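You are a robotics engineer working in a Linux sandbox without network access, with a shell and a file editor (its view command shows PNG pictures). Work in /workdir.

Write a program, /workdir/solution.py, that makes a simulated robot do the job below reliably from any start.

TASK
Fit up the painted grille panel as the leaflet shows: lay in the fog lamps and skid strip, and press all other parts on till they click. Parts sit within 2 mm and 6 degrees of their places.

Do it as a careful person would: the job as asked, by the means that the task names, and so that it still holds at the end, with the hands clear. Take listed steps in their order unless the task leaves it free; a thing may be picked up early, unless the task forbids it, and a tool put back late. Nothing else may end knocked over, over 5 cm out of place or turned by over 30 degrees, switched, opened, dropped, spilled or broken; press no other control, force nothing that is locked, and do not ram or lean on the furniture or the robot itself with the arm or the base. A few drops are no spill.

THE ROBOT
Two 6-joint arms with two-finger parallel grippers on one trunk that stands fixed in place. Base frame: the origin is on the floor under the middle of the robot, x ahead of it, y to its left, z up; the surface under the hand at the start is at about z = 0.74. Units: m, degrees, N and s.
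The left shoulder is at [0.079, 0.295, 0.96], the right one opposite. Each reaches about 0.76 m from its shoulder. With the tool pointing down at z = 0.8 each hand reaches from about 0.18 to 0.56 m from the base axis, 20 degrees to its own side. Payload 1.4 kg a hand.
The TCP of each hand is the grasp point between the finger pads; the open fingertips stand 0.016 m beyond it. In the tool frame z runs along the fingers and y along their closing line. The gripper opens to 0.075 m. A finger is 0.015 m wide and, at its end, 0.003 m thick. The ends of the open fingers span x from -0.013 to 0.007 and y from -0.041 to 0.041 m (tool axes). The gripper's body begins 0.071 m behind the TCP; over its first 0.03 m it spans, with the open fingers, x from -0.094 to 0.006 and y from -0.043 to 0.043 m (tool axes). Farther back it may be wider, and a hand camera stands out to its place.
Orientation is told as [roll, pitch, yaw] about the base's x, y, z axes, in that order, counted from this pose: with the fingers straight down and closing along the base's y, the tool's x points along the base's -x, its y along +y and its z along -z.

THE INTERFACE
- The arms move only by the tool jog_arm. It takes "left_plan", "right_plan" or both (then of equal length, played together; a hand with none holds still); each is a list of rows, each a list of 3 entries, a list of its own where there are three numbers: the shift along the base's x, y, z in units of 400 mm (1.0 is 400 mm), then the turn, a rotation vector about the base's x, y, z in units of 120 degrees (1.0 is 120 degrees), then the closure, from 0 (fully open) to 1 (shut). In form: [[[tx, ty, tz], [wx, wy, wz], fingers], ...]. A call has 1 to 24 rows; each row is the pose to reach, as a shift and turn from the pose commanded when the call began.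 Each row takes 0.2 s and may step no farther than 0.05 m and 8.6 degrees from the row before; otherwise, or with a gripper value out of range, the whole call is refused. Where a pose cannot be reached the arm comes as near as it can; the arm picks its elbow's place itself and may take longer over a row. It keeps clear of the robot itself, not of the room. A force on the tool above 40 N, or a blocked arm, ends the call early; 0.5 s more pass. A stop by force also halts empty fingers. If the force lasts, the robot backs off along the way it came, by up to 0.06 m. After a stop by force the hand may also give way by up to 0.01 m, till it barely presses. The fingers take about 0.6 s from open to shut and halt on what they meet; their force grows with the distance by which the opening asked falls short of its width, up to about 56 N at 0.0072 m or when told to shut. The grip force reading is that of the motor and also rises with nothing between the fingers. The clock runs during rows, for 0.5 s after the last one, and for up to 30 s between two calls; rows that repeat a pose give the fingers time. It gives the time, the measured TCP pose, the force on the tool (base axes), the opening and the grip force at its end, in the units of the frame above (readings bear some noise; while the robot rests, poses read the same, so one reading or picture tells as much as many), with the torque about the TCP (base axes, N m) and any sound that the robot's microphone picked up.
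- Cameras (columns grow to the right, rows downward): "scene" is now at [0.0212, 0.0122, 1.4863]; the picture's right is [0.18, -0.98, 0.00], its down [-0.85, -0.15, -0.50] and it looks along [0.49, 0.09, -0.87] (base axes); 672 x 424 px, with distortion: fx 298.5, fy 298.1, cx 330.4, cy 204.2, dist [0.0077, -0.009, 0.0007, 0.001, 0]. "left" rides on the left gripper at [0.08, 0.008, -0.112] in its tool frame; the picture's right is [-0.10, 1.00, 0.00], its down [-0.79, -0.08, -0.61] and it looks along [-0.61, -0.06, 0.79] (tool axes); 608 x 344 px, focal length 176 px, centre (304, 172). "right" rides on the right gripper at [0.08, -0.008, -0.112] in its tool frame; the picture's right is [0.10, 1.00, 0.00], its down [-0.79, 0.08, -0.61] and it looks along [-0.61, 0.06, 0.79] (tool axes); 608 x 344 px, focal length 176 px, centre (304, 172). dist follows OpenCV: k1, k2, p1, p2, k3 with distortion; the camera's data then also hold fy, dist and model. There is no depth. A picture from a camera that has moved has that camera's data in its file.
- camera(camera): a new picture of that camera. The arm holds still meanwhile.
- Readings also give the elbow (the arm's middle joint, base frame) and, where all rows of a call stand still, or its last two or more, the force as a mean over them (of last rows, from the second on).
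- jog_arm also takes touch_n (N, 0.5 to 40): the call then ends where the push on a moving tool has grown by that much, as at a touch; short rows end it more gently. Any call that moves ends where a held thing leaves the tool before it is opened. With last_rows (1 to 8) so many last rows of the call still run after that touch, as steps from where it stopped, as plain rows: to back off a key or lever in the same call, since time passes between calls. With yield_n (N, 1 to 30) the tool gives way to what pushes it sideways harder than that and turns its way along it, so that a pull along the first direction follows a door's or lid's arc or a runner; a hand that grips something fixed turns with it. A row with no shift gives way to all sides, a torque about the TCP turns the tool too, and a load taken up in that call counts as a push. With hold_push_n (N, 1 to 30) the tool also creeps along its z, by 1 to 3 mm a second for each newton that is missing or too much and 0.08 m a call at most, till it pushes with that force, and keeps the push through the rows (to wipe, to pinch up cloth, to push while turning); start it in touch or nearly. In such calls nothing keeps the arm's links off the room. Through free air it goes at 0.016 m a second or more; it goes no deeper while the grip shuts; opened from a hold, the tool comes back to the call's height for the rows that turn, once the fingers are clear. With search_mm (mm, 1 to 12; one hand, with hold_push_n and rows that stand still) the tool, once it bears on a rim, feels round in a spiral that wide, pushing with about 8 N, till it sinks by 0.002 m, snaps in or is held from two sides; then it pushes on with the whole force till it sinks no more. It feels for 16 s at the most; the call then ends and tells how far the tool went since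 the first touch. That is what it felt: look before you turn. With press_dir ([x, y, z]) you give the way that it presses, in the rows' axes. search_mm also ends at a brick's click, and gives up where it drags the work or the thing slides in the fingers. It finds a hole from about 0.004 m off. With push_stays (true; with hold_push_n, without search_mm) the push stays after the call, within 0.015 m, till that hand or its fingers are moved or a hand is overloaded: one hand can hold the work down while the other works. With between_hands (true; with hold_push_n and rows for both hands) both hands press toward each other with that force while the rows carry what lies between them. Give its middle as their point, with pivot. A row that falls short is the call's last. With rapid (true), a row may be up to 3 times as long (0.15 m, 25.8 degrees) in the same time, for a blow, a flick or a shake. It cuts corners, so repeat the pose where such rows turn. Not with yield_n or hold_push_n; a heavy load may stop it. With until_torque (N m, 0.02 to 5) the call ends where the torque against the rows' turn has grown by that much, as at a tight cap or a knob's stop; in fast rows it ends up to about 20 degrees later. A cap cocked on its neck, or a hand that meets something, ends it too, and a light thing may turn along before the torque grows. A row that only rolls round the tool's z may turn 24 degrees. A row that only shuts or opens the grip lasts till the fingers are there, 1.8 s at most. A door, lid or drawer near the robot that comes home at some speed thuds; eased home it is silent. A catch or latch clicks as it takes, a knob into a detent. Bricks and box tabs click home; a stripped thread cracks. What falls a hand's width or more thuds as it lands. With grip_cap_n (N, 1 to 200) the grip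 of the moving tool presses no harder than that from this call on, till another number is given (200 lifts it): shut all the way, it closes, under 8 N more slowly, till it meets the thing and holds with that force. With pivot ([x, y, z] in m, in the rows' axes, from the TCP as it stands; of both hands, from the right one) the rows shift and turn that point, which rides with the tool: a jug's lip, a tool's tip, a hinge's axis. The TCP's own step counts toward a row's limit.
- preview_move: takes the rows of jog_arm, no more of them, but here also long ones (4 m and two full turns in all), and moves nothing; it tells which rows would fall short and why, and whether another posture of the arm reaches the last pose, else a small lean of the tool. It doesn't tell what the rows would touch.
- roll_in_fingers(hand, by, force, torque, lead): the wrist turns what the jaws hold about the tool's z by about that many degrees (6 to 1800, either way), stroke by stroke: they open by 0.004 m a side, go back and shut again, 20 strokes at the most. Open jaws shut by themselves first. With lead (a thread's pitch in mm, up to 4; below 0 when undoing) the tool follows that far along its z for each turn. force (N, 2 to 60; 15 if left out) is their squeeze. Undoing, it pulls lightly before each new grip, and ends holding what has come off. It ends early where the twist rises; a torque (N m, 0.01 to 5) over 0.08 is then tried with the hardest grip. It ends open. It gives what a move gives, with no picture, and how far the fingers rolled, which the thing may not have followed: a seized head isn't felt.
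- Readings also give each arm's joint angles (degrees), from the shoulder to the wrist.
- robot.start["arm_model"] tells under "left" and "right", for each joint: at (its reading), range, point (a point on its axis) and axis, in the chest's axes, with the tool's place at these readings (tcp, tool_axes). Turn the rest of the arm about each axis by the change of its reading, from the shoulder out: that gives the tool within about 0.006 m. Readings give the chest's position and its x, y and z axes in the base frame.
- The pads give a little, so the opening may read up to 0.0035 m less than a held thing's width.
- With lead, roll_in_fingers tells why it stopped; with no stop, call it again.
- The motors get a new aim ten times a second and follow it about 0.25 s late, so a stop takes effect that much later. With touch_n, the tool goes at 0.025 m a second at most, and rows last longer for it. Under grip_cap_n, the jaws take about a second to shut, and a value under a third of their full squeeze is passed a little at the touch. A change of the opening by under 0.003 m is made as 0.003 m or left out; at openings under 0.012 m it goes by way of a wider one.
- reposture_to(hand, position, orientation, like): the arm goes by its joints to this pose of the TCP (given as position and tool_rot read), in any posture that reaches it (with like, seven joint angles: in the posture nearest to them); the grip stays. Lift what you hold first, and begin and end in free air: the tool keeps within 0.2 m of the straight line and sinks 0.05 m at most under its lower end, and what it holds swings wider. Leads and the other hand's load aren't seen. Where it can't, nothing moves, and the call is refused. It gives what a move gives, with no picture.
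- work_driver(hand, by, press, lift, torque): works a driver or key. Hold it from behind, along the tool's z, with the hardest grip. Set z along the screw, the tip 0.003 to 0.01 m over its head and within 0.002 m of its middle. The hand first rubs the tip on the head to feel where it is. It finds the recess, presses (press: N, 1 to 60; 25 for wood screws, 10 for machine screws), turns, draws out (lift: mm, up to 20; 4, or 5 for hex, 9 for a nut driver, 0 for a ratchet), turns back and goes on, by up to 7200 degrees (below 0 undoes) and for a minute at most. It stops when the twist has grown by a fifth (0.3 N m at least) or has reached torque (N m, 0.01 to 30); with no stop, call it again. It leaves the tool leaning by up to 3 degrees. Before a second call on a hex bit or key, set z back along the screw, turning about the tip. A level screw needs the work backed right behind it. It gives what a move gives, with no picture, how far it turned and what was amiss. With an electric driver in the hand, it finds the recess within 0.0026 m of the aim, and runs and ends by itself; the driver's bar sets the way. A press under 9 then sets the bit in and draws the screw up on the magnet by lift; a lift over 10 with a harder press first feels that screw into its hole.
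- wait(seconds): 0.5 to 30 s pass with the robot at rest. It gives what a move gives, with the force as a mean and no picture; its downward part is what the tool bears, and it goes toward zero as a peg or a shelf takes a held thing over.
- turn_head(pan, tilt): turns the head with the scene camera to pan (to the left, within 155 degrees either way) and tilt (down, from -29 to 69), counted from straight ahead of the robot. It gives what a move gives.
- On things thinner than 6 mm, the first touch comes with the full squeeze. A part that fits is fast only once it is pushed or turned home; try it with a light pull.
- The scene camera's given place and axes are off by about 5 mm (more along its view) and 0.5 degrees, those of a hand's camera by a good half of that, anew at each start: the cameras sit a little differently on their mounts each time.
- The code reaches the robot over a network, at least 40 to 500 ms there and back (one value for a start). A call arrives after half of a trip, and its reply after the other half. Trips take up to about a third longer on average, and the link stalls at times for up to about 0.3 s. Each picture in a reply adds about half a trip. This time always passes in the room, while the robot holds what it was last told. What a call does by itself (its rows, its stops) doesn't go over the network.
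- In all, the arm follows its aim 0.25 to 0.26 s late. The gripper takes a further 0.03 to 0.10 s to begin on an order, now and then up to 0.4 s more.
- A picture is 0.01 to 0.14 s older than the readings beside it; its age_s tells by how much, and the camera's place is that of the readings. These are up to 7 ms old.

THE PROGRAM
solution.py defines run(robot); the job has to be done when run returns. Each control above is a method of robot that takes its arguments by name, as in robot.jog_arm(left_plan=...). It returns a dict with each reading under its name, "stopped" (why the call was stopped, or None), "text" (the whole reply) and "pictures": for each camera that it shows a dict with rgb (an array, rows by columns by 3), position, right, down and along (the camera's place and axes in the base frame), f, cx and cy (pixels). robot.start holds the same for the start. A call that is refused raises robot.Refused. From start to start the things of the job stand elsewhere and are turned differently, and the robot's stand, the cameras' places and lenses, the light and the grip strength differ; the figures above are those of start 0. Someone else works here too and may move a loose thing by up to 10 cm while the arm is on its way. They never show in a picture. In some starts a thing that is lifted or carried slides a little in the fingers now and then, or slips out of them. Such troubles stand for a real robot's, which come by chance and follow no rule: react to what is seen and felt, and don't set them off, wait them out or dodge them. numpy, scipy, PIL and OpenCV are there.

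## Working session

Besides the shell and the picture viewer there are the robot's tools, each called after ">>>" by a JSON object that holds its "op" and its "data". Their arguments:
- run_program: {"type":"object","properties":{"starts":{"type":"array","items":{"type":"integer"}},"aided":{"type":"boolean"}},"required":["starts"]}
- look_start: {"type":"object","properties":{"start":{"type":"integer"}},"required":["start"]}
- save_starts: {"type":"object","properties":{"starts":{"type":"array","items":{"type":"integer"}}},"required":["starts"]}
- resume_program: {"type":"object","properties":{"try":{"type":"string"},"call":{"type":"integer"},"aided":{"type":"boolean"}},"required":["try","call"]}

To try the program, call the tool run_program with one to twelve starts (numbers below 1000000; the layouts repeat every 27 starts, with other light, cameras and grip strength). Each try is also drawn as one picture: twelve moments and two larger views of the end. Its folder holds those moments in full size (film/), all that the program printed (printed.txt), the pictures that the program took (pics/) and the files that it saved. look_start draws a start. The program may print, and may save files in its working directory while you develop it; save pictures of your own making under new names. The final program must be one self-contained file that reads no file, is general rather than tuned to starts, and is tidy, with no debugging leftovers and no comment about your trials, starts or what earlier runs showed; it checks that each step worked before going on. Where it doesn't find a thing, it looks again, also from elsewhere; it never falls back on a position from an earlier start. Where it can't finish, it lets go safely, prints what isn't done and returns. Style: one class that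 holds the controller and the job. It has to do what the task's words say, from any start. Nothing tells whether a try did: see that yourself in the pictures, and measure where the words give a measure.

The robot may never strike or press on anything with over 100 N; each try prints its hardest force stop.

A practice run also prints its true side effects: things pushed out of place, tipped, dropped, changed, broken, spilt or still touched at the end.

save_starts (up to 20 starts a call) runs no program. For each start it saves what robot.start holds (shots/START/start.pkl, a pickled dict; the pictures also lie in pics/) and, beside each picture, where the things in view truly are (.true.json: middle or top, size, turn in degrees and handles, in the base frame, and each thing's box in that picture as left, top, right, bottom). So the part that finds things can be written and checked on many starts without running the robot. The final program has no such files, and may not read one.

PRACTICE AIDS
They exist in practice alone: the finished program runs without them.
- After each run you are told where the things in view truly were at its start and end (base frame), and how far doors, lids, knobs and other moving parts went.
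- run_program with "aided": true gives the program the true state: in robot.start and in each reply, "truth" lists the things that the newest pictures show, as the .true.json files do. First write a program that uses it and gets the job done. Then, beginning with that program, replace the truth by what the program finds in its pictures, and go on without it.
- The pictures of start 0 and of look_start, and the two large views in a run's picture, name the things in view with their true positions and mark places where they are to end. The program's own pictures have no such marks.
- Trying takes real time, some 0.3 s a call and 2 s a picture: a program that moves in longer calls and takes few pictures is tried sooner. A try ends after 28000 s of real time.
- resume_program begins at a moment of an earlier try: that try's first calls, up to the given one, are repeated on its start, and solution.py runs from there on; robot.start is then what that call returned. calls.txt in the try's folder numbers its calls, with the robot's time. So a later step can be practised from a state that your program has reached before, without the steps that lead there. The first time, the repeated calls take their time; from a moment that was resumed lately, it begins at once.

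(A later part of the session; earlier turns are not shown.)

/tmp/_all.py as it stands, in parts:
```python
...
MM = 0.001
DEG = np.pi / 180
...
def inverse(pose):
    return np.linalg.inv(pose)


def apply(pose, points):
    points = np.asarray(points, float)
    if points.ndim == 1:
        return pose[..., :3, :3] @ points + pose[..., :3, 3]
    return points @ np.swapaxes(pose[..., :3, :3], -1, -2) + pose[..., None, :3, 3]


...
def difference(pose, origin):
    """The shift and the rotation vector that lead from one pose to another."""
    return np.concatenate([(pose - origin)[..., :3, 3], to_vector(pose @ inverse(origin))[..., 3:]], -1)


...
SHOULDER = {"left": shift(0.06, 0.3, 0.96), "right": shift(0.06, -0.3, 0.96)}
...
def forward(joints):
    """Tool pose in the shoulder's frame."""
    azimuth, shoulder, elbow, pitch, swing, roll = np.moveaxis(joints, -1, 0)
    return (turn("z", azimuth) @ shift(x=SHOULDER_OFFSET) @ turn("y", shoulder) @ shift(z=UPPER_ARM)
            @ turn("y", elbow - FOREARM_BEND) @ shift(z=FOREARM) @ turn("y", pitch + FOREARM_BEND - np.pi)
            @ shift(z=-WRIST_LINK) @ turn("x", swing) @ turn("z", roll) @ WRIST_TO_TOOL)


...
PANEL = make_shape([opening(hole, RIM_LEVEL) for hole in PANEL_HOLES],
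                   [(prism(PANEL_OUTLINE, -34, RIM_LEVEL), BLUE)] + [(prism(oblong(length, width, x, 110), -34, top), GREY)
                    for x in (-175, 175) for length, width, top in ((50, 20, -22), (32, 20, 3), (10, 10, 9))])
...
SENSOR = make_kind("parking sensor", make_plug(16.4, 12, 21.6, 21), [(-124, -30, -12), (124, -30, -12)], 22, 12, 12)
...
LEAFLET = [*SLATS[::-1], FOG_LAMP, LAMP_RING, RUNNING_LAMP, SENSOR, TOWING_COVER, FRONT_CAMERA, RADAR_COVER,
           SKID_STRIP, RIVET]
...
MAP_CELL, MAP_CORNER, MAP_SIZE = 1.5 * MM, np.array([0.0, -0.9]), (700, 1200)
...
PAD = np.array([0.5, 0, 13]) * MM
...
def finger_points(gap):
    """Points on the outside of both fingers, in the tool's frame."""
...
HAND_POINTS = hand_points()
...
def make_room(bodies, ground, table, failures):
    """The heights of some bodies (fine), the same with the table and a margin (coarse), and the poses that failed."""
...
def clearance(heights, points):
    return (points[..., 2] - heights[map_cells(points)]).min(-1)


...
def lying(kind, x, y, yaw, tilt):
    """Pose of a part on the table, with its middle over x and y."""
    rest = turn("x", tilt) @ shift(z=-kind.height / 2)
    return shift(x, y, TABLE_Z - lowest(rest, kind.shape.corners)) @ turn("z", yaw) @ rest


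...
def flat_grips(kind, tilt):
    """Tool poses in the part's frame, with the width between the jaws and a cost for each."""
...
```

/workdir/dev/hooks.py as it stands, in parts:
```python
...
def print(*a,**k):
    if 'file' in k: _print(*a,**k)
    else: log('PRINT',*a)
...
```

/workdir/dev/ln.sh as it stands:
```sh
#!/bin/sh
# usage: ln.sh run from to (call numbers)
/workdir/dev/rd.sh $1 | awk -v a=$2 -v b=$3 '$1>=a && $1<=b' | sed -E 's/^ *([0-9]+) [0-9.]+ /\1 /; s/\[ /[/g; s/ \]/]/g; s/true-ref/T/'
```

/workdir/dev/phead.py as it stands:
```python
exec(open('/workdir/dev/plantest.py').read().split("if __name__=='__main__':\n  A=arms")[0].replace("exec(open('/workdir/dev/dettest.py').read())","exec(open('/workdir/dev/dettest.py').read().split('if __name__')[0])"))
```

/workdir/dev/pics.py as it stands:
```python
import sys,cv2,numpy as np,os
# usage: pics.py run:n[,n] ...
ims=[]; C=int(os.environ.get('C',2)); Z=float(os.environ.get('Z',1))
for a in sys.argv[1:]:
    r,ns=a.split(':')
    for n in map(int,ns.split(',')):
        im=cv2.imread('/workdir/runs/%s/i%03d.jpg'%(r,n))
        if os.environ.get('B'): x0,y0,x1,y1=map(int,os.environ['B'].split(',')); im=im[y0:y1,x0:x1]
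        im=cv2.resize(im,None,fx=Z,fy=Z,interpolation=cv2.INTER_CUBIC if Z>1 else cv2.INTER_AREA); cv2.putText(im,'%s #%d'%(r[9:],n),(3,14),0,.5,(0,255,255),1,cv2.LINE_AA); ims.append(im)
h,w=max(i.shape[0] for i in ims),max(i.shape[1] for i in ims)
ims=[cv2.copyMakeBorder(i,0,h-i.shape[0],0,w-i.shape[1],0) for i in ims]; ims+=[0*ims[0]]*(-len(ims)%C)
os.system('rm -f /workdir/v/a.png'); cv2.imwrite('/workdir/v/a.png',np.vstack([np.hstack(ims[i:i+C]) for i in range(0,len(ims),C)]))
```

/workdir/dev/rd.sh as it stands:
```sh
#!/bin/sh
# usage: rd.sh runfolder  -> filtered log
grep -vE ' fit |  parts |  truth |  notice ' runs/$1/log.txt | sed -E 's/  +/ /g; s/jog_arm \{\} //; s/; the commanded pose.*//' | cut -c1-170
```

>>> {"op": "run_program", "data": {"starts": [84,111,138,90,117,144,92,103], "aided": true}}

```text
start 84: the program ran to its end; ended at 153 s after 61 calls; force stops 0; side effects: grille lamp0 is still touched; picture: runs/022_start84/film.png
truly, at the start (base frame, m): fog lamp middle [0.713, 0.08, 0.758], turned 59.0 degrees; fog lamp middle [0.733, 0.304, 0.758], turned -52.0 degrees; skid strip middle [0.567, -0.449, 0.746], turned -3.0 degrees; longest chrome slat middle [0.342, 0.219, 0.747], turned -92.0 degrees; long chrome slat middle [0.379, -0.045, 0.747], turned -85.0 degrees; short chrome slat middle [0.35, -0.065, 0.747], turned 95.0 degrees; shortest chrome slat middle [0.403, 0.069, 0.747], turned -82.0 degrees; lamp ring middle [0.425, 0.304, 0.749], turned -135.0 degrees; lamp ring middle [0.523, 0.406, 0.749], turned -151.0 degrees; running lamp middle [0.654, 0.291, 0.749], turned 88.0 degrees; running lamp middle [0.314, 0.426, 0.749], turned 15.0 degrees; parking sensor middle [0.697, 0.001, 0.75], turned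 -162.0 degrees; parking sensor middle [0.687, -0.207, 0.75], turned -154.0 degrees; radar cover middle [0.478, -0.246, 0.748], turned 174.0 degrees; front camera middle [0.329, -0.393, 0.751], turned -53.0 degrees; towing eye cover middle [0.358, -0.465, 0.748], turned 3.0 degrees
truly, at the end (base frame, m): fog lamp middle [0.724, 0.081, 0.758], turned 53.0 degrees; fog lamp middle [0.733, 0.304, 0.758], turned -52.0 degrees; skid strip middle [0.567, -0.449, 0.746], turned -3.0 degrees; longest chrome slat middle [0.342, 0.219, 0.747], turned -92.0 degrees; long chrome slat middle [0.379, -0.045, 0.747], turned -85.0 degrees; short chrome slat middle [0.35, -0.065, 0.747], turned 95.0 degrees; shortest chrome slat middle [0.403, 0.069, 0.747], turned -82.0 degrees; lamp ring middle [0.523, 0.406, 0.749], turned -151.0 degrees; running lamp middle [0.314, 0.426, 0.749], turned 15.0 degrees; parking sensor middle [0.697, 0.001, 0.75], turned -162.0 degrees; parking sensor middle [0.687, -0.207, 0.75], turned -154.0 degrees; radar cover middle [0.478, -0.246, 0.748], turned 174.0 degrees; front camera middle [0.329, -0.393, 0.751], turned -53.0 degrees; towing eye cover middle [0.358, -0.465, 0.748], turned 3.0 degrees; push rivet middle [0.522, -0.339, 0.746], turned -148.0 degrees; push rivet middle [0.432, -0.09, 0.746], turned -87.0 degrees
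n.part.pose))
                 ~~~~~~~~~~~~^^
  File "solution.py", line 1554, in free_hands
    self.put_down(arm, arm.taken_from)
    ~~~~~~~~~~~~~^^^^^^^^^^^^^^^^^^^^^
  File "solution.py", line 1417, in put_down
    self.check_grip(arm)
    ~~~~~~~~~~~~~~~^^^^^
  File "solution.py", line 1662, in g
    r=f(*a,**k)
  File "solution.py", line 1403, in check_grip
    raise RuntimeError(f"the {arm.held.kind.name} slipped out of the fingers")
RuntimeError: the fog lamp slipped out of the fingers

start 111: the program ran to its end; ended at 721 s after 295 calls; force stops 0; side effects: none; picture: runs/022_start111/film.png
truly, at the start (base frame, m): fog lamp middle [0.713, 0.08, 0.758], turned 59.0 degrees; fog lamp middle [0.733, 0.304, 0.758], turned -52.0 degrees; skid strip middle [0.567, -0.449, 0.746], turned -3.0 degrees; longest chrome slat middle [0.342, 0.219, 0.747], turned -92.0 degrees; long chrome slat middle [0.379, -0.045, 0.747], turned -85.0 degrees; short chrome slat middle [0.35, -0.065, 0.747], turned 95.0 degrees; shortest chrome slat middle [0.403, 0.069, 0.747], turned -82.0 degrees; lamp ring middle [0.425, 0.304, 0.749], turned -135.0 degrees; lamp ring middle [0.523, 0.406, 0.749], turned -151.0 degrees; running lamp middle [0.654, 0.291, 0.749], turned 88.0 degrees; running lamp middle [0.314, 0.426, 0.749], turned 15.0 degrees; parking sensor middle [0.697, 0.001, 0.75], turned -162.0 degrees; parking sensor middle [0.687, -0.207, 0.75], turned -154.0 degrees; radar cover middle [0.478, -0.246, 0.748], turned 174.0 degrees; front camera middle [0.329, -0.393, 0.751], turned -53.0 degrees; towing eye cover middle [0.358, -0.465, 0.748], turned 3.0 degrees
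truly, at the end (base frame, m): fog lamp middle [0.544, 0.325, 0.758], turned 11.0 degrees; fog lamp middle [0.73, 0.302, 0.758], turned -51.0 degrees; skid strip middle [0.567, -0.449, 0.746], turned -3.0 degrees; longest chrome slat middle [0.342, 0.219, 0.747], turned -92.0 degrees; long chrome slat middle [0.379, -0.045, 0.747], turned -85.0 degrees; short chrome slat middle [0.35, -0.065, 0.747], turned 95.0 degrees; shortest chrome slat middle [0.403, 0.069, 0.747], turned -82.0 degrees; lamp ring middle [0.425, 0.304, 0.749], turned -135.0 degrees; lamp ring middle [0.498, 0.402, 0.749], turned -154.0 degrees; running lamp middle [0.641, 0.296, 0.748], turned 87.0 degrees; running lamp middle [0.314, 0.426, 0.749], turned 15.0 degrees; parking sensor middle [0.709, -0.016, 0.75], turned -180.0 degrees; parking sensor middle [0.672, -0.23, 0.75], turned 170.0 degrees; radar cover middle [0.478, -0.246, 0.748], turned 174.0 degrees; front camera middle [0.329, -0.393, 0.751], turned -53.0 degrees; towing eye cover middle [0.358, -0.465, 0.748], turned 3.0 degrees

start 138: the program ran to its end; ended at 581 s after 227 calls; force stops 0; side effects: none; picture: runs/022_start138/film.png
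truly, at the start (base frame, m): fog lamp middle [0.713, 0.08, 0.758], turned 59.0 degrees; fog lamp middle [0.733, 0.304, 0.758], turned -52.0 degrees; skid strip middle [0.567, -0.449, 0.746], turned -3.0 degrees; longest chrome slat middle [0.342, 0.219, 0.747], turned -92.0 degrees; long chrome slat middle [0.379, -0.045, 0.747], turned -85.0 degrees; short chrome slat middle [0.35, -0.065, 0.747], turned 95.0 degrees; shortest chrome slat middle [0.403, 0.069, 0.747], turned -82.0 degrees; lamp ring middle [0.425, 0.304, 0.749], turned -135.0 degrees; lamp ring middle [0.523, 0.406, 0.749], turned -151.0 degrees; running lamp middle [0.654, 0.291, 0.749], turned 88.0 degrees; running lamp middle [0.314, 0.426, 0.749], turned 15.0 degrees; parking sensor middle [0.697, 0.001, 0.75], turned -162.0 degrees; parking sensor middle [0.687, -0.207, 0.75], turned -154.0 degrees; radar cover middle [0.478, -0.246, 0.748], turned 174.0 degrees; front camera middle [0.329, -0.393, 0.751], turned -53.0 degrees; towing eye cover middle [0.358, -0.465, 0.748], turned 3.0 degrees
truly, at the end (base frame, m): fog lamp middle [0.562, 0.317, 0.758], turned 87.0 degrees; fog lamp middle [0.732, 0.303, 0.758], turned -51.0 degrees; skid strip middle [0.567, -0.449, 0.746], turned -3.0 degrees; longest chrome slat middle [0.342, 0.219, 0.747], turned -92.0 degrees; long chrome slat middle [0.379, -0.045, 0.747], turned -85.0 degrees; short chrome slat middle [0.35, -0.065, 0.747], turned 95.0 degrees; shortest chrome slat middle [0.403, 0.069, 0.747], turned -82.0 degrees; lamp ring middle [0.425, 0.304, 0.749], turned -135.0 degrees; lamp ring middle [0.5, 0.4, 0.749], turned -153.0 degrees; running lamp middle [0.641, 0.294, 0.748], turned 87.0 degrees; running lamp middle [0.314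, 0.426, 0.749], turned 15.0 degrees; parking sensor middle [0.319, 0.068, 0.75], turned -98.0 degrees; parking sensor middle [0.672, -0.223, 0.75], turned -156.0 degrees; radar cover middle [0.48, -0.245, 0.748], turned 175.0 degrees; front camera middle [0.329, -0.393, 0.751], turned -53.0 degrees; towing eye cover middle [0.358, -0.465, 0.748], turned 3.0 degrees

start 90: the program ran to its end; ended at 477 s after 196 calls; force stops 0; side effects: none; picture: runs/022_start90/film.png
truly, at the start (base frame, m): fog lamp middle [0.473, 0.398, 0.758], turned -162.0 degrees; fog lamp middle [0.603, 0.408, 0.758], turned 7.0 degrees; skid strip middle [0.57, -0.414, 0.746], turned 0.0 degrees; longest chrome slat middle [0.385, 0.139, 0.747], turned 87.0 degrees; long chrome slat middle [0.416, -0.122, 0.747], turned -88.0 degrees; short chrome slat middle [0.371, -0.123, 0.747], turned -91.0 degrees; shortest chrome slat middle [0.444, 0.102, 0.747], turned -92.0 degrees; lamp ring middle [0.525, 0.317, 0.749], turned 167.0 degrees; lamp ring middle [0.766, 0.366, 0.749], turned 173.0 degrees; running lamp middle [0.617, 0.317, 0.749], turned 0.0 degrees; running lamp middle [0.424, 0.486, 0.749], turned -37.0 degrees; parking sensor middle [0.562, -0.308, 0.75], turned 131.0 degrees; parking sensor middle [0.511, -0.273, 0.75], turned -95.0 degrees; radar cover middle [0.76, -0.224, 0.748], turned -7.0 degrees; front camera middle [0.502, -0.511, 0.751], turned -147.0 degrees; towing eye cover middle [0.685, -0.337, 0.748], turned -173.0 degrees
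truly, at the end (base frame, m): fog lamp middle [0.473, 0.398, 0.758], turned -162.0 degrees; fog lamp middle [0.599, 0.408, 0.758], turned 7.0 degrees; skid strip middle [0.57, -0.414, 0.746], turned 0.0 degrees; longest chrome slat middle [0.385, 0.139, 0.747], turned 87.0 degrees; long chrome slat middle [0.416, -0.122, 0.747], turned -88.0 degrees; short chrome slat middle [0.371, -0.123, 0.747], turned -91.0 degrees; shortest chrome slat middle [0.444, 0.102, 0.747], turned -92.0 degrees; lamp ring middle [0.494, 0.317, 0.749], turned 164.0 degrees; lamp ring middle [0.74, 0.371, 0.749], turned 176.0 degrees; running lamp middle [0.609, 0.297, 0.749], turned 1.0 degrees; running lamp middle [0.424, 0.486, 0.749], turned -37.0 degrees; parking sensor middle [0.527, -0.337, 0.75], turned 143.0 degrees; parking sensor middle [0.511, -0.273, 0.75], turned -95.0 degrees; radar cover middle [0.782, -0.21, 0.749], turned 54.0 degrees; front camera middle [0.487, -0.492, 0.753], turned -133.0 degrees; towing eye cover middle [0.687, -0.339, 0.749], turned -174.0 degrees

start 117: the program ran to its end; ended at 451 s after 183 calls; force stops 0; side effects: none; picture: runs/022_start117/film.png
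truly, at the start (base frame, m): fog lamp middle [0.473, 0.398, 0.758], turned -162.0 degrees; fog lamp middle [0.603, 0.408, 0.758], turned 7.0 degrees; skid strip middle [0.57, -0.414, 0.746], turned 0.0 degrees; longest chrome slat middle [0.385, 0.139, 0.747], turned 87.0 degrees; long chrome slat middle [0.416, -0.122, 0.747], turned -88.0 degrees; short chrome slat middle [0.371, -0.123, 0.747], turned -91.0 degrees; shortest chrome slat middle [0.444, 0.102, 0.747], turned -92.0 degrees; lamp ring middle [0.525, 0.317, 0.749], turned 167.0 degrees; lamp ring middle [0.766, 0.366, 0.749], turned 173.0 degrees; running lamp middle [0.617, 0.317, 0.749], turned 0.0 degrees; running lamp middle [0.424, 0.486, 0.749], turned -37.0 degrees; parking sensor middle [0.562, -0.308, 0.75], turned 131.0 degrees; parking sensor middle [0.511, -0.273, 0.75], turned -95.0 degrees; radar cover middle [0.76, -0.224, 0.748], turned -7.0 degrees; front camera middle [0.502, -0.511, 0.751], turned -147.0 degrees; towing eye cover middle [0.685, -0.337, 0.748], turned -173.0 degrees
truly, at the end (base frame, m): fog lamp middle [0.473, 0.398, 0.758], turned -162.0 degrees; fog lamp middle [0.601, 0.408, 0.758], turned 7.0 degrees; skid strip middle [0.57, -0.414, 0.746], turned 0.0 degrees; longest chrome slat middle [0.385, 0.139, 0.747], turned 87.0 degrees; long chrome slat middle [0.416, -0.122, 0.747], turned -88.0 degrees; short chrome slat middle [0.371, -0.123, 0.747], turned -91.0 degrees; shortest chrome slat middle [0.444, 0.102, 0.747], turned -92.0 degrees; lamp ring middle [0.498, 0.332, 0.749], turned 167.0 degrees; lamp ring middle [0.766, 0.366, 0.749], turned 173.0 degrees; running lamp middle [0.609, 0.314, 0.749], turned 1.0 degrees; running lamp middle [0.424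, 0.486, 0.749], turned -37.0 degrees; parking sensor middle [0.54, -0.324, 0.75], turned 145.0 degrees; parking sensor middle [0.489, -0.266, 0.75], turned -107.0 degrees; radar cover middle [0.47, 0.276, 0.749], turned 44.0 degrees; front camera middle [0.475, -0.49, 0.751], turned -142.0 degrees; towing eye cover middle [0.673, -0.335, 0.749], turned -174.0 degrees

start 144: the program ran to its end; ended at 517 s after 212 calls; force stops 1, the hardest at 40 N; side effects: none; picture: runs/022_start144/film.png
truly, at the start (base frame, m): fog lamp middle [0.473, 0.398, 0.758], turned -162.0 degrees; fog lamp middle [0.603, 0.408, 0.758], turned 7.0 degrees; skid strip middle [0.57, -0.414, 0.746], turned 0.0 degrees; longest chrome slat middle [0.385, 0.139, 0.747], turned 87.0 degrees; long chrome slat middle [0.416, -0.122, 0.747], turned -88.0 degrees; short chrome slat middle [0.371, -0.123, 0.747], turned -91.0 degrees; shortest chrome slat middle [0.444, 0.102, 0.747], turned -92.0 degrees; lamp ring middle [0.525, 0.317, 0.749], turned 167.0 degrees; lamp ring middle [0.766, 0.366, 0.749], turned 173.0 degrees; running lamp middle [0.617, 0.317, 0.749], turned 0.0 degrees; running lamp middle [0.424, 0.486, 0.749], turned -37.0 degrees; parking sensor middle [0.562, -0.308, 0.75], turned 131.0 degrees; parking sensor middle [0.511, -0.273, 0.75], turned -95.0 degrees; radar cover middle [0.76, -0.224, 0.748], turned -7.0 degrees; front camera middle [0.502, -0.511, 0.751], turned -147.0 degrees; towing eye cover middle [0.685, -0.337, 0.748], turned -173.0 degrees
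truly, at the end (base frame, m): fog lamp middle [0.473, 0.398, 0.758], turned -162.0 degrees; fog lamp middle [0.592, 0.492, 0.758], turned 3.0 degrees; skid strip middle [0.57, -0.414, 0.746], turned 0.0 degrees; longest chrome slat middle [0.385, 0.139, 0.747], turned 87.0 degrees; long chrome slat middle [0.416, -0.122, 0.747], turned -88.0 degrees; short chrome slat middle [0.371, -0.123, 0.747], turned -91.0 degrees; shortest chrome slat middle [0.444, 0.102, 0.747], turned -92.0 degrees; lamp ring middle [0.495, 0.318, 0.749], turned 164.0 degrees; lamp ring middle [0.74, 0.368, 0.749], turned 175.0 degrees; running lamp middle [0.616, 0.309, 0.749], turned 0.0 degrees; running lamp middle [0.424, 0.486, 0.749], turned -37.0 degrees; parking sensor middle [0.562, -0.308, 0.75], turned 131.0 degrees; parking sensor middle [0.487, -0.266, 0.75], turned -105.0 degrees; radar cover middle [0.772, -0.219, 0.748], turned 18.0 degrees; towing eye cover middle [0.687, -0.339, 0.749], turned -178.0 degrees; push rivet middle [0.501, -0.316, 0.746], turned 55.0 degrees

start 92: the program ran to its end; ended at 503 s after 220 calls; force stops 0; side effects: none; picture: runs/022_start92/film.png
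truly, at the start (base frame, m): fog lamp middle [0.676, 0.255, 0.758], turned -93.0 degrees; fog lamp middle [0.596, 0.466, 0.758], turned -154.0 degrees; skid strip middle [0.53, -0.316, 0.746], turned 2.0 degrees; longest chrome slat middle [0.37, 0.331, 0.747], turned -93.0 degrees; long chrome slat middle [0.353, 0.079, 0.747], turned -87.0 degrees; short chrome slat middle [0.297, 0.039, 0.747], turned -95.0 degrees; shortest chrome slat middle [0.306, 0.3, 0.747], turned -112.0 degrees; lamp ring middle [0.571, 0.599, 0.749], turned 104.0 degrees; lamp ring middle [0.359, 0.639, 0.749], turned -117.0 degrees; running lamp middle [0.474, 0.593, 0.749], turned -19.0 degrees; running lamp middle [0.525, 0.488, 0.749], turned -70.0 degrees; parking sensor middle [0.656, 0.13, 0.75], turned -70.0 degrees; parking sensor middle [0.545, -0.07, 0.75], turned -49.0 degrees; radar cover middle [0.276, -0.278, 0.748], turned -170.0 degrees; front camera middle [0.695, 0.001, 0.751], turned 133.0 degrees; towing eye cover middle [0.439, -0.094, 0.748], turned -144.0 degrees
truly, at the end (base frame, m): fog lamp middle [0.676, 0.255, 0.758], turned -93.0 degrees; fog lamp middle [0.596, 0.466, 0.758], turned -154.0 degrees; skid strip middle [0.53, -0.316, 0.746], turned 2.0 degrees; longest chrome slat middle [0.37, 0.331, 0.747], turned -93.0 degrees; long chrome slat middle [0.353, 0.079, 0.747], turned -87.0 degrees; short chrome slat middle [0.297, 0.039, 0.747], turned -95.0 degrees; shortest chrome slat middle [0.306, 0.3, 0.747], turned -112.0 degrees; lamp ring middle [0.555, 0.574, 0.749], turned 102.0 degrees; lamp ring middle [0.341, 0.618, 0.749], turned -120.0 degrees; running lamp middle [0.46, 0.585, 0.749], turned -17.0 degrees; running lamp middle [0.49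, 0.475, 0.749], turned -68.0 degrees; parking sensor middle [0.656, 0.13, 0.75], turned -70.0 degrees; parking sensor middle [0.532, -0.084, 0.75], turned -48.0 degrees; radar cover middle [0.276, -0.278, 0.748], turned -170.0 degrees; front camera middle [0.431, -0.405, 0.751], turned 16.0 degrees; towing eye cover middle [0.439, -0.094, 0.748], turned -144.0 degrees

start 103: the program ran to its end; ended at 335 s after 139 calls; force stops 0; side effects: none; picture: runs/022_start103/film.png
truly, at the start (base frame, m): fog lamp middle [0.619, 0.261, 0.758], turned -122.0 degrees; fog lamp middle [0.735, 0.225, 0.758], turned 125.0 degrees; skid strip middle [0.672, -0.553, 0.746], turned -8.0 degrees; longest chrome slat middle [0.368, 0.023, 0.747], turned -92.0 degrees; long chrome slat middle [0.462, -0.066, 0.747], turned 93.0 degrees; short chrome slat middle [0.379, -0.233, 0.747], turned -88.0 degrees; shortest chrome slat middle [0.419, -0.092, 0.747], turned 97.0 degrees; lamp ring middle [0.759, 0.114, 0.749], turned -134.0 degrees; lamp ring middle [0.704, 0.359, 0.749], turned -141.0 degrees; running lamp middle [0.465, 0.258, 0.749], turned -176.0 degrees; running lamp middle [0.414, 0.191, 0.749], turned -113.0 degrees; parking sensor middle [0.615, -0.425, 0.75], turned -18.0 degrees; parking sensor middle [0.418, -0.258, 0.75], turned -92.0 degrees; radar cover middle [0.384, -0.527, 0.748], turned 94.0 degrees; front camera middle [0.539, -0.424, 0.751], turned 180.0 degrees; towing eye cover middle [0.34, -0.282, 0.748], turned 103.0 degrees
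truly, at the end (base frame, m): fog lamp middle [0.613, 0.262, 0.758], turned -122.0 degrees; fog lamp middle [0.717, 0.226, 0.758], turned 125.0 degrees; skid strip middle [0.672, -0.553, 0.746], turned -8.0 degrees; longest chrome slat middle [0.368, 0.023, 0.747], turned -92.0 degrees; long chrome slat middle [0.462, -0.066, 0.747], turned 93.0 degrees; short chrome slat middle [0.379, -0.233, 0.747], turned -88.0 degrees; shortest chrome slat middle [0.419, -0.092, 0.747], turned 97.0 degrees; lamp ring middle [0.759, 0.114, 0.749], turned -134.0 degrees; lamp ring middle [0.68, 0.358, 0.749], turned -144.0 degrees; running lamp middle [0.465, 0.258, 0.749], turned -176.0 degrees; running lamp middle [0.414, 0.191, 0.749], turned -113.0 degrees; parking sensor middle [0.594, -0.42, 0.75], turned -48.0 degrees; parking sensor middle [0.418, -0.258, 0.75], turned -92.0 degrees; radar cover middle [0.384, -0.527, 0.748], turned 94.0 degrees; front camera middle [0.537, -0.428, 0.751], turned 165.0 degrees; towing eye cover middle [0.34, -0.282, 0.748], turned 103.0 degrees
```

```bash
cd /workdir; for s in 84 111 138 90 117 144 92 103; do grep -h "FETCH\|PRINT\|PLAN" runs/022_start$s/log.txt | sed -E "s/^ *([0-9]+) +[0-9.]+ /$s:\1 /; s/ +/ /g" | cut -c1-130; done; grep -h "DRAG" runs/022_*/log.txt | sed -E 's/^ *[0-9]+ +[0-9.]+ DRAG //' | sort
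```

```text
84:38 PLAN fog left cost 215 at [708. 81.] [ 24 -39 -64] -> [ 24 -39 -28] w51 STOP [562.1 317.8] #14 true-ref [ 5. -1. 0.] yaw 59 
84:59 PRINT Trouble: the left arm was held up (stopped in row 4 (left hand): the held thing left the tool; the commanded pose is n
 if plan.seat is None and plan.cost>100: j.pick(plan); j.put_down(plan.arm,plan.end); j.look(plan.arm); log('FETCHED',SHORT[kind.n
 j.report(e); j.free_hands(); j.look(_S.plan.arm); log('FETCHFAIL',SHORT[kind.name],k,true_of(j,_S.plan.part,_S.plan.part.pose))
111:39 PLAN fog left cost 278 at [718.5 75. ] [-29 -38 28] -> [-29 -38 -22] w52 STOP [562.1 317.8] #14 true-ref [-5.5 5. 0. ] yaw 
111:57 FETCHED fog 0 L46/-22 true-ref [-10.1 6.2 0. ] yaw 10 tilt 0
111:62 PLAN sens left cost 384 at [702. -3.] [ 42 -37 -111] -> [ 42 -37 -97] w25 STOP [503.6 313.6] #19 true-ref [-5. 4. -0.5] yaw
111:98 PRINT Trouble: the fingers don't get round the parking sensor.
111:101 FETCHFAIL sens 0 true-ref [-2.7 5.9 -0.5] yaw -158 tilt 0
111:104 PLAN sens left cost 379 at [706.5 -1.5] [-38 10 90] -> [-38 10 33] w26 STOP [508.4 289.5] #24 true-ref [-4.5 2.5 -0.5] yaw
111:129 PRINT Trouble: the fingers missed the parking sensor.
111:132 FETCHFAIL sens 1 true-ref [11. 3.1 -0.5] yaw -152 tilt 0
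111:139 PLAN sens left cost 632 at [720. -6.] [-47 -27 57] -> [-47 -27 -66] w27 STOP [323.1 63.8] #31 true-ref [-6. 5. -0.5] yaw -
111:176 PRINT Trouble: the fingers don't get round the parking sensor.
111:179 FETCHFAIL sens 2 true-ref [ 0.3 2.6 -0.5] yaw -154 tilt 0
138:38 PLAN fog left cost 183 at [712.5 85.5] [ 4 -46 -23] -> [ 4 -46 4] w48 STOP [562.1 317.8] #14 true-ref [ 0.5 -5.5 0. ] yaw 5
138:57 FETCHED fog 0 L47/3 true-ref [ 2.9 -1.8 0. ] yaw 87 tilt 0
138:60 PLAN sens left cost 330 at [699. 9.] [ 41 -37 -115] -> [ 41 -37 -112] w24 STOP [503.6 313.6] #18 true-ref [-2. -8. -0.5] ya
138:63 PRINT Trouble: the parking sensor isn't where it was seen.
138:66 FETCHFAIL sens 0 true-ref [ 6. -67. -0.5] yaw -165 tilt 0
138:71 PLAN sens right cost 240 at [706.5 -52.5] [ 31 -35 -31] -> [ 31 -35 36] w23 STOP [317.2 65.6] #21 true-ref [-1.5 -5.5 -0.5]
138:92 FETCHED sens 1 L45/25 true-ref [ 1.8 2.4 -0.5] yaw -98 tilt 0
90:36 PLAN radar right cost 306 at [ 760.5 -220.5] [-19 -51 51] -> [-19 -51 -53] w41 STOP [ 603.4 -498.8] #14 true-ref [-0.5 -3.5 
90:47 PRINT Trouble: the fingers missed the radar cover.
90:50 FETCHFAIL radar 0 true-ref [23.5 9.4 0.5] yaw 54 tilt 0
90:52 PRINT Trouble: the radar cover is out of reach.
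90:55 FETCHFAIL radar 1 true-ref [23.5 9.4 0.5] yaw 54 tilt 0
90:58 PRINT Trouble: the radar cover is out of reach.
90:61 FETCHFAIL radar 2 true-ref [23.5 9.4 0.5] yaw 54 tilt 0
117:36 PLAN radar right cost 333 at [ 760.5 -226.5] [-22 -50 52] -> [-22 -50 59] w41 STOP [453.9 259.9] #14 true-ref [-0.5 2.5 -0.
117:56 FETCHED radar 0 L54/-14 true-ref [16.1 16.1 0.5] yaw 44 tilt 0
144:36 PLAN radar right cost 306 at [ 763.5 -223.5] [-19 -51 51] -> [-19 -51 -54] w41 STOP [ 603.4 -498.8] #14 true-ref [-3.5 -0.5
144:46 PRINT Trouble: the fingers missed the radar cover.
144:49 FETCHFAIL radar 0 true-ref [21.4 7.9 0.5] yaw 26 tilt 0
144:51 PRINT Trouble: the radar cover is out of reach.
144:54 FETCHFAIL radar 1 true-ref [21.4 7.9 0.5] yaw 26 tilt 0
144:57 PRINT Trouble: the radar cover is out of reach.
144:60 FETCHFAIL radar 2 true-ref [21.4 7.9 0.5] yaw 26 tilt 0
144:130 PRINT Trouble: the left hand met nothing on its way down.
144:147 PRINT Trouble: the right arm was held up (stopped in row 6 (right hand): the force on the tool passed its limit at 40 N (t
92:36 PLAN rivet right cost 226 at [684.8 -37.5] [ -1 -48 39] -> [ -1 -48 34] w31 STOP [ 463.4 -142.5] #14 
92:58 FETCHED rivet 0 L48/-0 
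92:63 PLAN cam right cost 229 at [686.4 -5. ] [ 0 -56 48] -> [ 0 -56 -70] w27 STOP [ 429.2 -391.8] #19 true-ref [-1. -3.5 0. ] yaw
92:86 FETCHED cam 0 L56/0 true-ref [-1.9 -0.2 0. ] yaw 16 tilt 90
cam r0.49 L42/42 ax14 beyond 1 land 8.2 z3.4 deep 8 moved 1 side 4 tilt 90>90 #36
cam r0.49 L42/42 ax57 beyond 1 land 6.4 z1.9 deep 4 moved 22 side -11 tilt 90>167 #48
cam r0.49 L42/42 ax60 beyond 4 land 3.4 z0.5 deep 4 moved 33 side -7 tilt 90>90 #41
cam r0.50 L42/42 ax57 beyond 1 land 5.9 z2.0 deep 4 moved 29 side -16 tilt 90>151 #44
fog r0.50 L42/42 ax53 beyond 4 land 4.1 z0.1 deep 4 moved 8 side -1 tilt 0>0 #57
fog r0.51 L42/42 ax72 beyond 1 land 4.6 z-0.5 deep 4 moved 3 side -1 tilt 0>0 #43
fog r0.55 L42/42 ax19 beyond 1 land 4.4 z1.9 deep 4 moved 2 side -0 tilt 0>0 #29
fog r0.55 L42/42 ax8 beyond 4 land 3.4 z0.2 deep 4 moved 4 side -1 tilt 0>0 #36
fog r0.56 L42/42 ax72 beyond 4 land 3.8 z0.5 deep 4 moved 6 side -1 tilt 0>0 #32
fog r0.68 L42/-42 ax15 beyond 4 land 1.7 z-0.1 deep 8 moved 18 side 1 tilt 0>0 #16
fog r0.68 L42/-42 ax75 beyond 1 land 1.5 z0.3 deep 4 moved 1 side 0 tilt 0>0 #27
fog r0.68 L42/42 ax4 beyond 1 land 2.7 z-0.1 deep 4 moved 4 side 1 tilt 0>0 #41
radar r0.43 L42/42 ax8 beyond 1 land 5.5 z1.0 deep 8 moved -2 side -1 tilt 0>0 #59
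radar r0.73 L50/50 ax16 beyond 1 land 1.9 z-1.0 deep 8 moved 9 side 3 tilt 0>0 #23
ring r0.45 L42/42 ax22 beyond -5 land 3.5 z-5.9 deep 4 moved 28 side 0 tilt 0>0 #46
ring r0.46 L42/42 ax44 beyond -5 land 3.1 z-6.6 deep 8 moved 31 side -1 tilt 0>0 #56
ring r0.47 L42/42 ax41 beyond -5 land 3.5 z-7.6 deep 8 moved 30 side -2 tilt 0>0 #52
ring r0.48 L42/42 ax72 beyond -5 land 2.6 z-6.1 deep 4 moved 24 side 1 tilt 0>0 #47
ring r0.48 L42/42 ax74 beyond -5 land 4.6 z-5.6 deep 8 moved 25 side -1 tilt 0>0 #61
ring r0.59 L42/42 ax4 beyond -5 land 3.3 z-6.1 deep 8 moved 30 side 1 tilt 0>0 #29
ring r0.65 L42/42 ax50 beyond -5 land 2.9 z-5.5 deep 4 moved 24 side -1 tilt 0>0 #20
ring r0.71 L48/-48 ax76 beyond -5 land 3.6 z-4.0 deep 4 moved 25 side -7 tilt 0>0 #24
ring r0.71 L48/-48 ax78 beyond -5 land 2.7 z-4.3 deep 8 moved 26 side -4 tilt 0>0 #27
run r0.50 L42/42 ax87 beyond 4 land 4.8 z1.5 deep 4 moved 37 side -1 tilt 0>0 #42
run r0.51 L42/42 ax53 beyond 4 land 4.4 z1.8 deep 8 moved 16 side -2 tilt 0>0 #38
run r0.56 L42/-42 ax52 beyond 1 land 3.0 z2.7 deep 8 moved 21 side 6 tilt 0>0 #32
run r0.56 L42/-42 ax53 beyond 1 land 3.5 z3.4 deep 4 moved 7 side 4 tilt 0>0 #35
run r0.56 L42/42 ax1 beyond 1 land 5.6 z3.3 deep 4 moved 8 side 3 tilt 0>0 #25
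run r0.60 L42/42 ax64 beyond 1 land 4.1 z1.6 deep 4 moved 13 side 3 tilt 0>67 #35
run r0.60 L42/42 ax66 beyond 1 land 4.6 z1.1 deep 8 moved 14 side 1 tilt 0>67 #49
sens r0.45 L42/-42 ax23 beyond 1 land 4.7 z1.4 deep 4 moved 23 side 2 tilt 0>77 #49
sens r0.46 L42/-42 ax69 beyond 4 land 4.0 z1.1 deep 4 moved 25 side 2 tilt 0>77 #56
sens r0.49 L42/42 ax69 beyond 4 land 3.3 z1.0 deep 8 moved 37 side -1 tilt 0>77 #44
sens r0.50 L42/42 ax56 beyond 1 land 3.5 z2.2 deep 8 moved 20 side -2 tilt 0>77 #37
sens r0.54 L42/42 ax52 beyond 1 land 3.1 z0.0 deep 4 moved 19 side -1 tilt 0>77 #34
sens r0.56 L42/42 ax67 beyond 1 land 6.3 z1.9 deep 4 moved 22 side -0 tilt 0>77 #28
sens r0.62 L54/-54 ax82 beyond 4 land 1.7 z3.1 deep 4 moved 0 side 0 tilt 0>0 #24
sens r0.64 L42/42 ax3 beyond 4 land 2.1 z0.6 deep 8 moved 21 side -5 tilt 0>0 #31
sens r0.64 L42/42 ax71 beyond 1 land 2.2 z0.6 deep 4 moved 27 side -1 tilt 0>77 #45
sens r0.73 L50/-50 ax28 beyond 1 land 2.6 z1.1 deep 8 moved 17 side -2 tilt 0>77 #37
tow r0.63 L42/42 ax0 beyond 4 land 1.7 z-0.2 deep 8 moved -2 side 2 tilt 0>0 #31
tow r0.63 L42/42 ax3 beyond 1 land 2.9 z0.4 deep 4 moved -2 side 2 tilt 0>0 #28
tow r0.63 L42/42 ax33 beyond 4 land 3.1 z1.0 deep 8 moved 12 side -1 tilt 0>0 #21
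unreachable fog 0.6164324780541661
unreachable radar 0.727469071507511
```

```bash
cd /workdir
dev/ln.sh 020_start80 478 535 | cut -c1-160; grep -n "notice #12[0-9]\|#12[345] fit" runs/020_start80/log.txt | cut -c1-160 | head; grep -m1 "  parts" runs/020_start80/log.txt | grep -o "sens[^ ]*";  grep -m1 "  truth" runs/020_start80/log.txt | grep -o "sens[^ ]*"; C=3 Z=0.8 python3 dev/pics.py 020_start80:1,122,123
```

```text
479 #120 at [3.7 -0.5 3.5 0.3 -0.8 -0.2] Fz 0 T [-12.4 -6.1 5.5] yaw 22 tilt 1
480 inserted sens
494 F [-0.3, 0.1, 17.5] w 0.0 heard: snap
495 press sens left L0/-0 [11, 18, 3] ok
498 PLAN sens left cost 133 at [645. 9.] [0 -40 -13] -> [0 -40 -48] w22 seat #122 T [-12. -7. -0.5] yaw -70 tilt 0
502 sight #123 [20. -1.7 23. 0.3 0. 0.2] T [-12. -7. -0.5] yaw -70 tilt 0
512 sight #124 [18.3 0.6 20.4 -0. 0.3 -0.1] T [-12. -7. -0.5] yaw -70 tilt 0
523 sight #125 [22.9 0.8 21.5 -0.1 0.8 0.2] T [-12. -7. -0.5] yaw -70 tilt 0
533 PRINT Trouble: the fingers don't get round the parking sensor.
360: 498 1147.0   notice #122 sens(0.65,0.01)p1.0 | extra 
362: 502 1162.2       #123 fit panel share 0.70 len 122 surprise 2.8
363: 502 1162.2       #123 fit parking sensor share 0.00 len 0 surprise 0.0
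365: 512 1178.9       #124 fit panel share 0.68 len 118 surprise 2.4
366: 512 1178.9       #124 fit parking sensor share 0.00 len 0 surprise 0.0
368: 523 1197.1       #125 fit panel share 0.66 len 104 surprise 2.8
369: 523 1197.1       #125 fit parking sensor share 0.00 len 0 surprise 0.0
373: 538 1231.4   notice #126 sens(0.65,0.01)p0.9 | extra 
sens(0.65,-0.07)p0.8
sens(0.633,0.002,0.750)t0
sens(0.641,-0.075,0.750)t0
```

View /workdir/v/a.png

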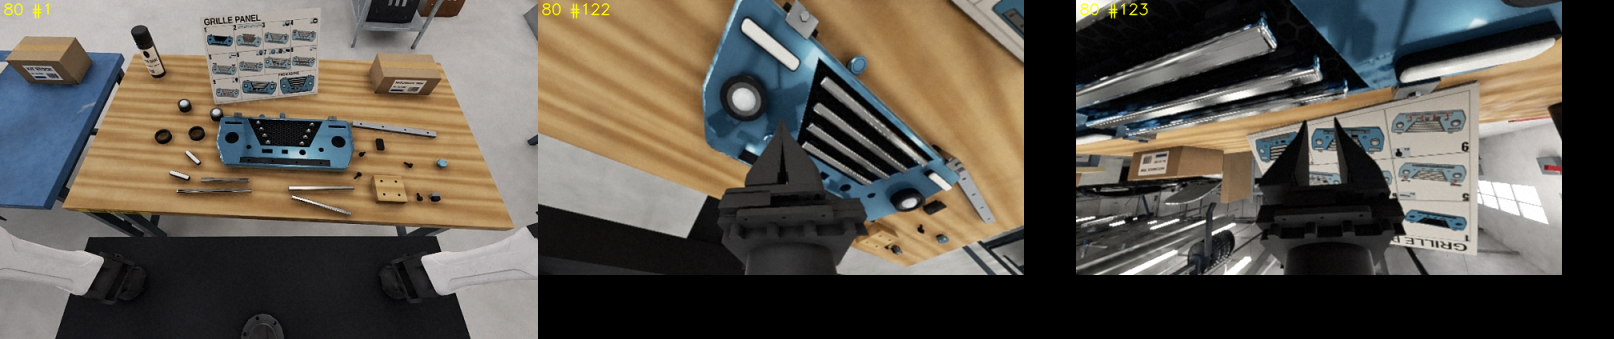

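```bash
cd /workdir; cat > /tmp/t.py <<'EOF'
exec(open('/workdir/dev/phead.py').read())
import pickle
np.set_printoptions(precision=1,suppress=True,linewidth=200)
R=pickle.load(open('/workdir/runs/020_start80/rec.pkl','rb'))
nt=[e for e in R if e['what']=='notice'][-1]; P=nt['panel']
print('sensor in panel frame',apply(inverse(P),[.645,.009,.75])*1e3)
K={k.name:k for k in LEAFLET}
for e in R:
    if e['what']=='steer' and (502<e['call']<513 or 620<e['call']<628):
        S=SHOULDER[e['arm']]; T=S@forward(e['q']); W=S@forward(np.float64(e['w'][-1]))
        print(e['call'],e['by'][-3:-1],'err',difference(T,W)/[MM,MM,MM,DEG,DEG,DEG],'dq',(e['q']-e['c'])/DEG,'F',e['F'])
T=lying(SENSOR,.645,.009,-13*DEG,0); g,w,x=flat_grips(SENSOR,0); G=T@g; i=np.argmin(np.abs(np.arcsin(G[:,0,2]/np.cos(13*DEG))/DEG-40)); 
room=make_room([(PANEL,P)]+[(K[n].shape,p) for n,p,f,t in nt['parts'] if f],np.zeros(MAP_SIZE,np.float32),None,[])
print('pad z',apply(G[i],PAD)[2],'hand',clearance(room.coarse,apply(G[i],HAND_POINTS))*1e3,[round(1e3*clearance(room.fine,apply(G[i],finger_points(.022+s*MM)))) for s in (2,7,13,22)])
print(apply(inverse(P)@G[i],finger_points(.028)[[0,1,2,3,4,5,36,37,38,39,40,41]])*1e3)
EOF
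OMP_NUM_THREADS=1 timeout 500 python3 /tmp/t.py
```

```text
sensor in panel frame [-86.8 118.5 -24. ]
503 ['straddle', 'settle'] err [-0.8  0.  -2.2  0.   0.3 -0. ] dq [ 0.1 -0.1 -0.3  0.2  0.1  0.1] F [ 0.2 -1.2  0.5]
504 ['straddle', 'settle'] err [-1.2  0.4 -3.2  0.2  0.1 -0.2] dq [ 0.1  0.2  0.9 -0.6 -0.  -0. ] F [ 0.1 -0.6  0.4]
505 ['straddle', 'settle'] err [-0.7  0.9 -1.7 -0.   0.2 -0.1] dq [ 0.1 -0.2  0.8 -0.4 -0.2 -0.2] F [-1.1  1.7  0.5]
506 ['straddle', 'settle'] err [ 3.2 -2.7  6.8 -0.7 -1.1 -0.1] dq [ 0.1 -0.9 -0.  -0.8 -0.3 -0.2] F [ 0.3 -0.2  0.1]
507 ['straddle', 'settle'] err [ 6.5 -3.8  8.  -1.2 -1.8  0. ] dq [ 0.1 -0.3 -0.3 -1.7 -0.3 -0.1] F [-1.   0.8 -0.3]
508 ['straddle', 'settle'] err [ 8.7 -5.2 10.7 -1.6 -2.4  0. ] dq [ 0.1 -0.1 -0.4 -2.5 -0.3  0.1] F [ 3.8 -2.   1.2]
509 ['straddle', 'settle'] err [10.7 -6.5 13.3 -1.8 -2.9 -0. ] dq [ 0.1 -0.1 -0.8 -2.6 -0.2  0.1] F [ 2.9 -0.7  0.1]
510 ['straddle', 'settle'] err [13.1 -7.5 15.8 -2.  -3.4  0.1] dq [ 0.2  0.1 -1.4 -2.7 -0.2  0.2] F [ 3.2 -1.1  1.8]
511 ['pick', 'straddle'] err [ 0.  -0.9 -1.6 -0.  -0.2 -0.2] dq [ 0.1 -0.2  0.5 -0.7 -0.1  0. ] F [-1.6  1.4  0.5]
621 ['pick', 'travel'] err [-0.5  0.5 -4.7  0.1  0.6  0.1] dq [-0.   0.6 -1.4  0.9  0.1 -0. ] F [ 2.6 -0.6 -0.3]
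623 ['straddle', 'settle'] err [-0.7 -0.3 -0.9  0.2  0.3  0.2] dq [ 0.1  0.9 -1.4  1.1 -0.   0.3] F [ 2.5 -0.5 -0.9]
624 ['straddle', 'settle'] err [ 4.9 -2.2  9.  -0.7 -1.3  0.2] dq [ 0.1 -0.8 -0.6 -0.5  0.3  0.3] F [-0.1  0.3  0.9]
625 ['straddle', 'settle'] err [ 7.4 -3.1 11.8 -1.  -2.1  0. ] dq [ 0.  -0.5 -0.2 -1.5  0.3  0.1] F [ 3.6 -1.8  1.3]
626 ['straddle', 'settle'] err [ 9.8 -3.7 14.3 -1.2 -2.4  0.3] dq [-0.  -0.1 -1.5 -1.2  0.3  0. ] F [ 3.9 -2.1  1.4]
627 ['straddle', 'settle'] err [11.  -5.  16.3 -1.4 -2.9 -0. ] dq [ 0.  -0.3 -1.2 -1.5  0.2 -0. ] F [ 0.5 -0.7  1.6]
pad z 0.7609586264204713 hand 9.896655660118657 [-10, -10, -10, -10]
[[-101.   119.5  -19.5]
 [-101.6  116.2  -15.9]
 [-102.5  111.6  -10.6]
 [-103.8  106.6   -4.6]
 [-105.2  101.5    1.5]
 [-106.6   95.9    8.4]
 [ -73.2  114.4  -19.5]
 [ -73.8  111.2  -15.9]
 [ -74.6  106.6  -10.6]
 [ -75.1  101.4   -4.6]
 [ -75.6   96.2    1.5]
 [ -76.3   90.4    8.4]]
```

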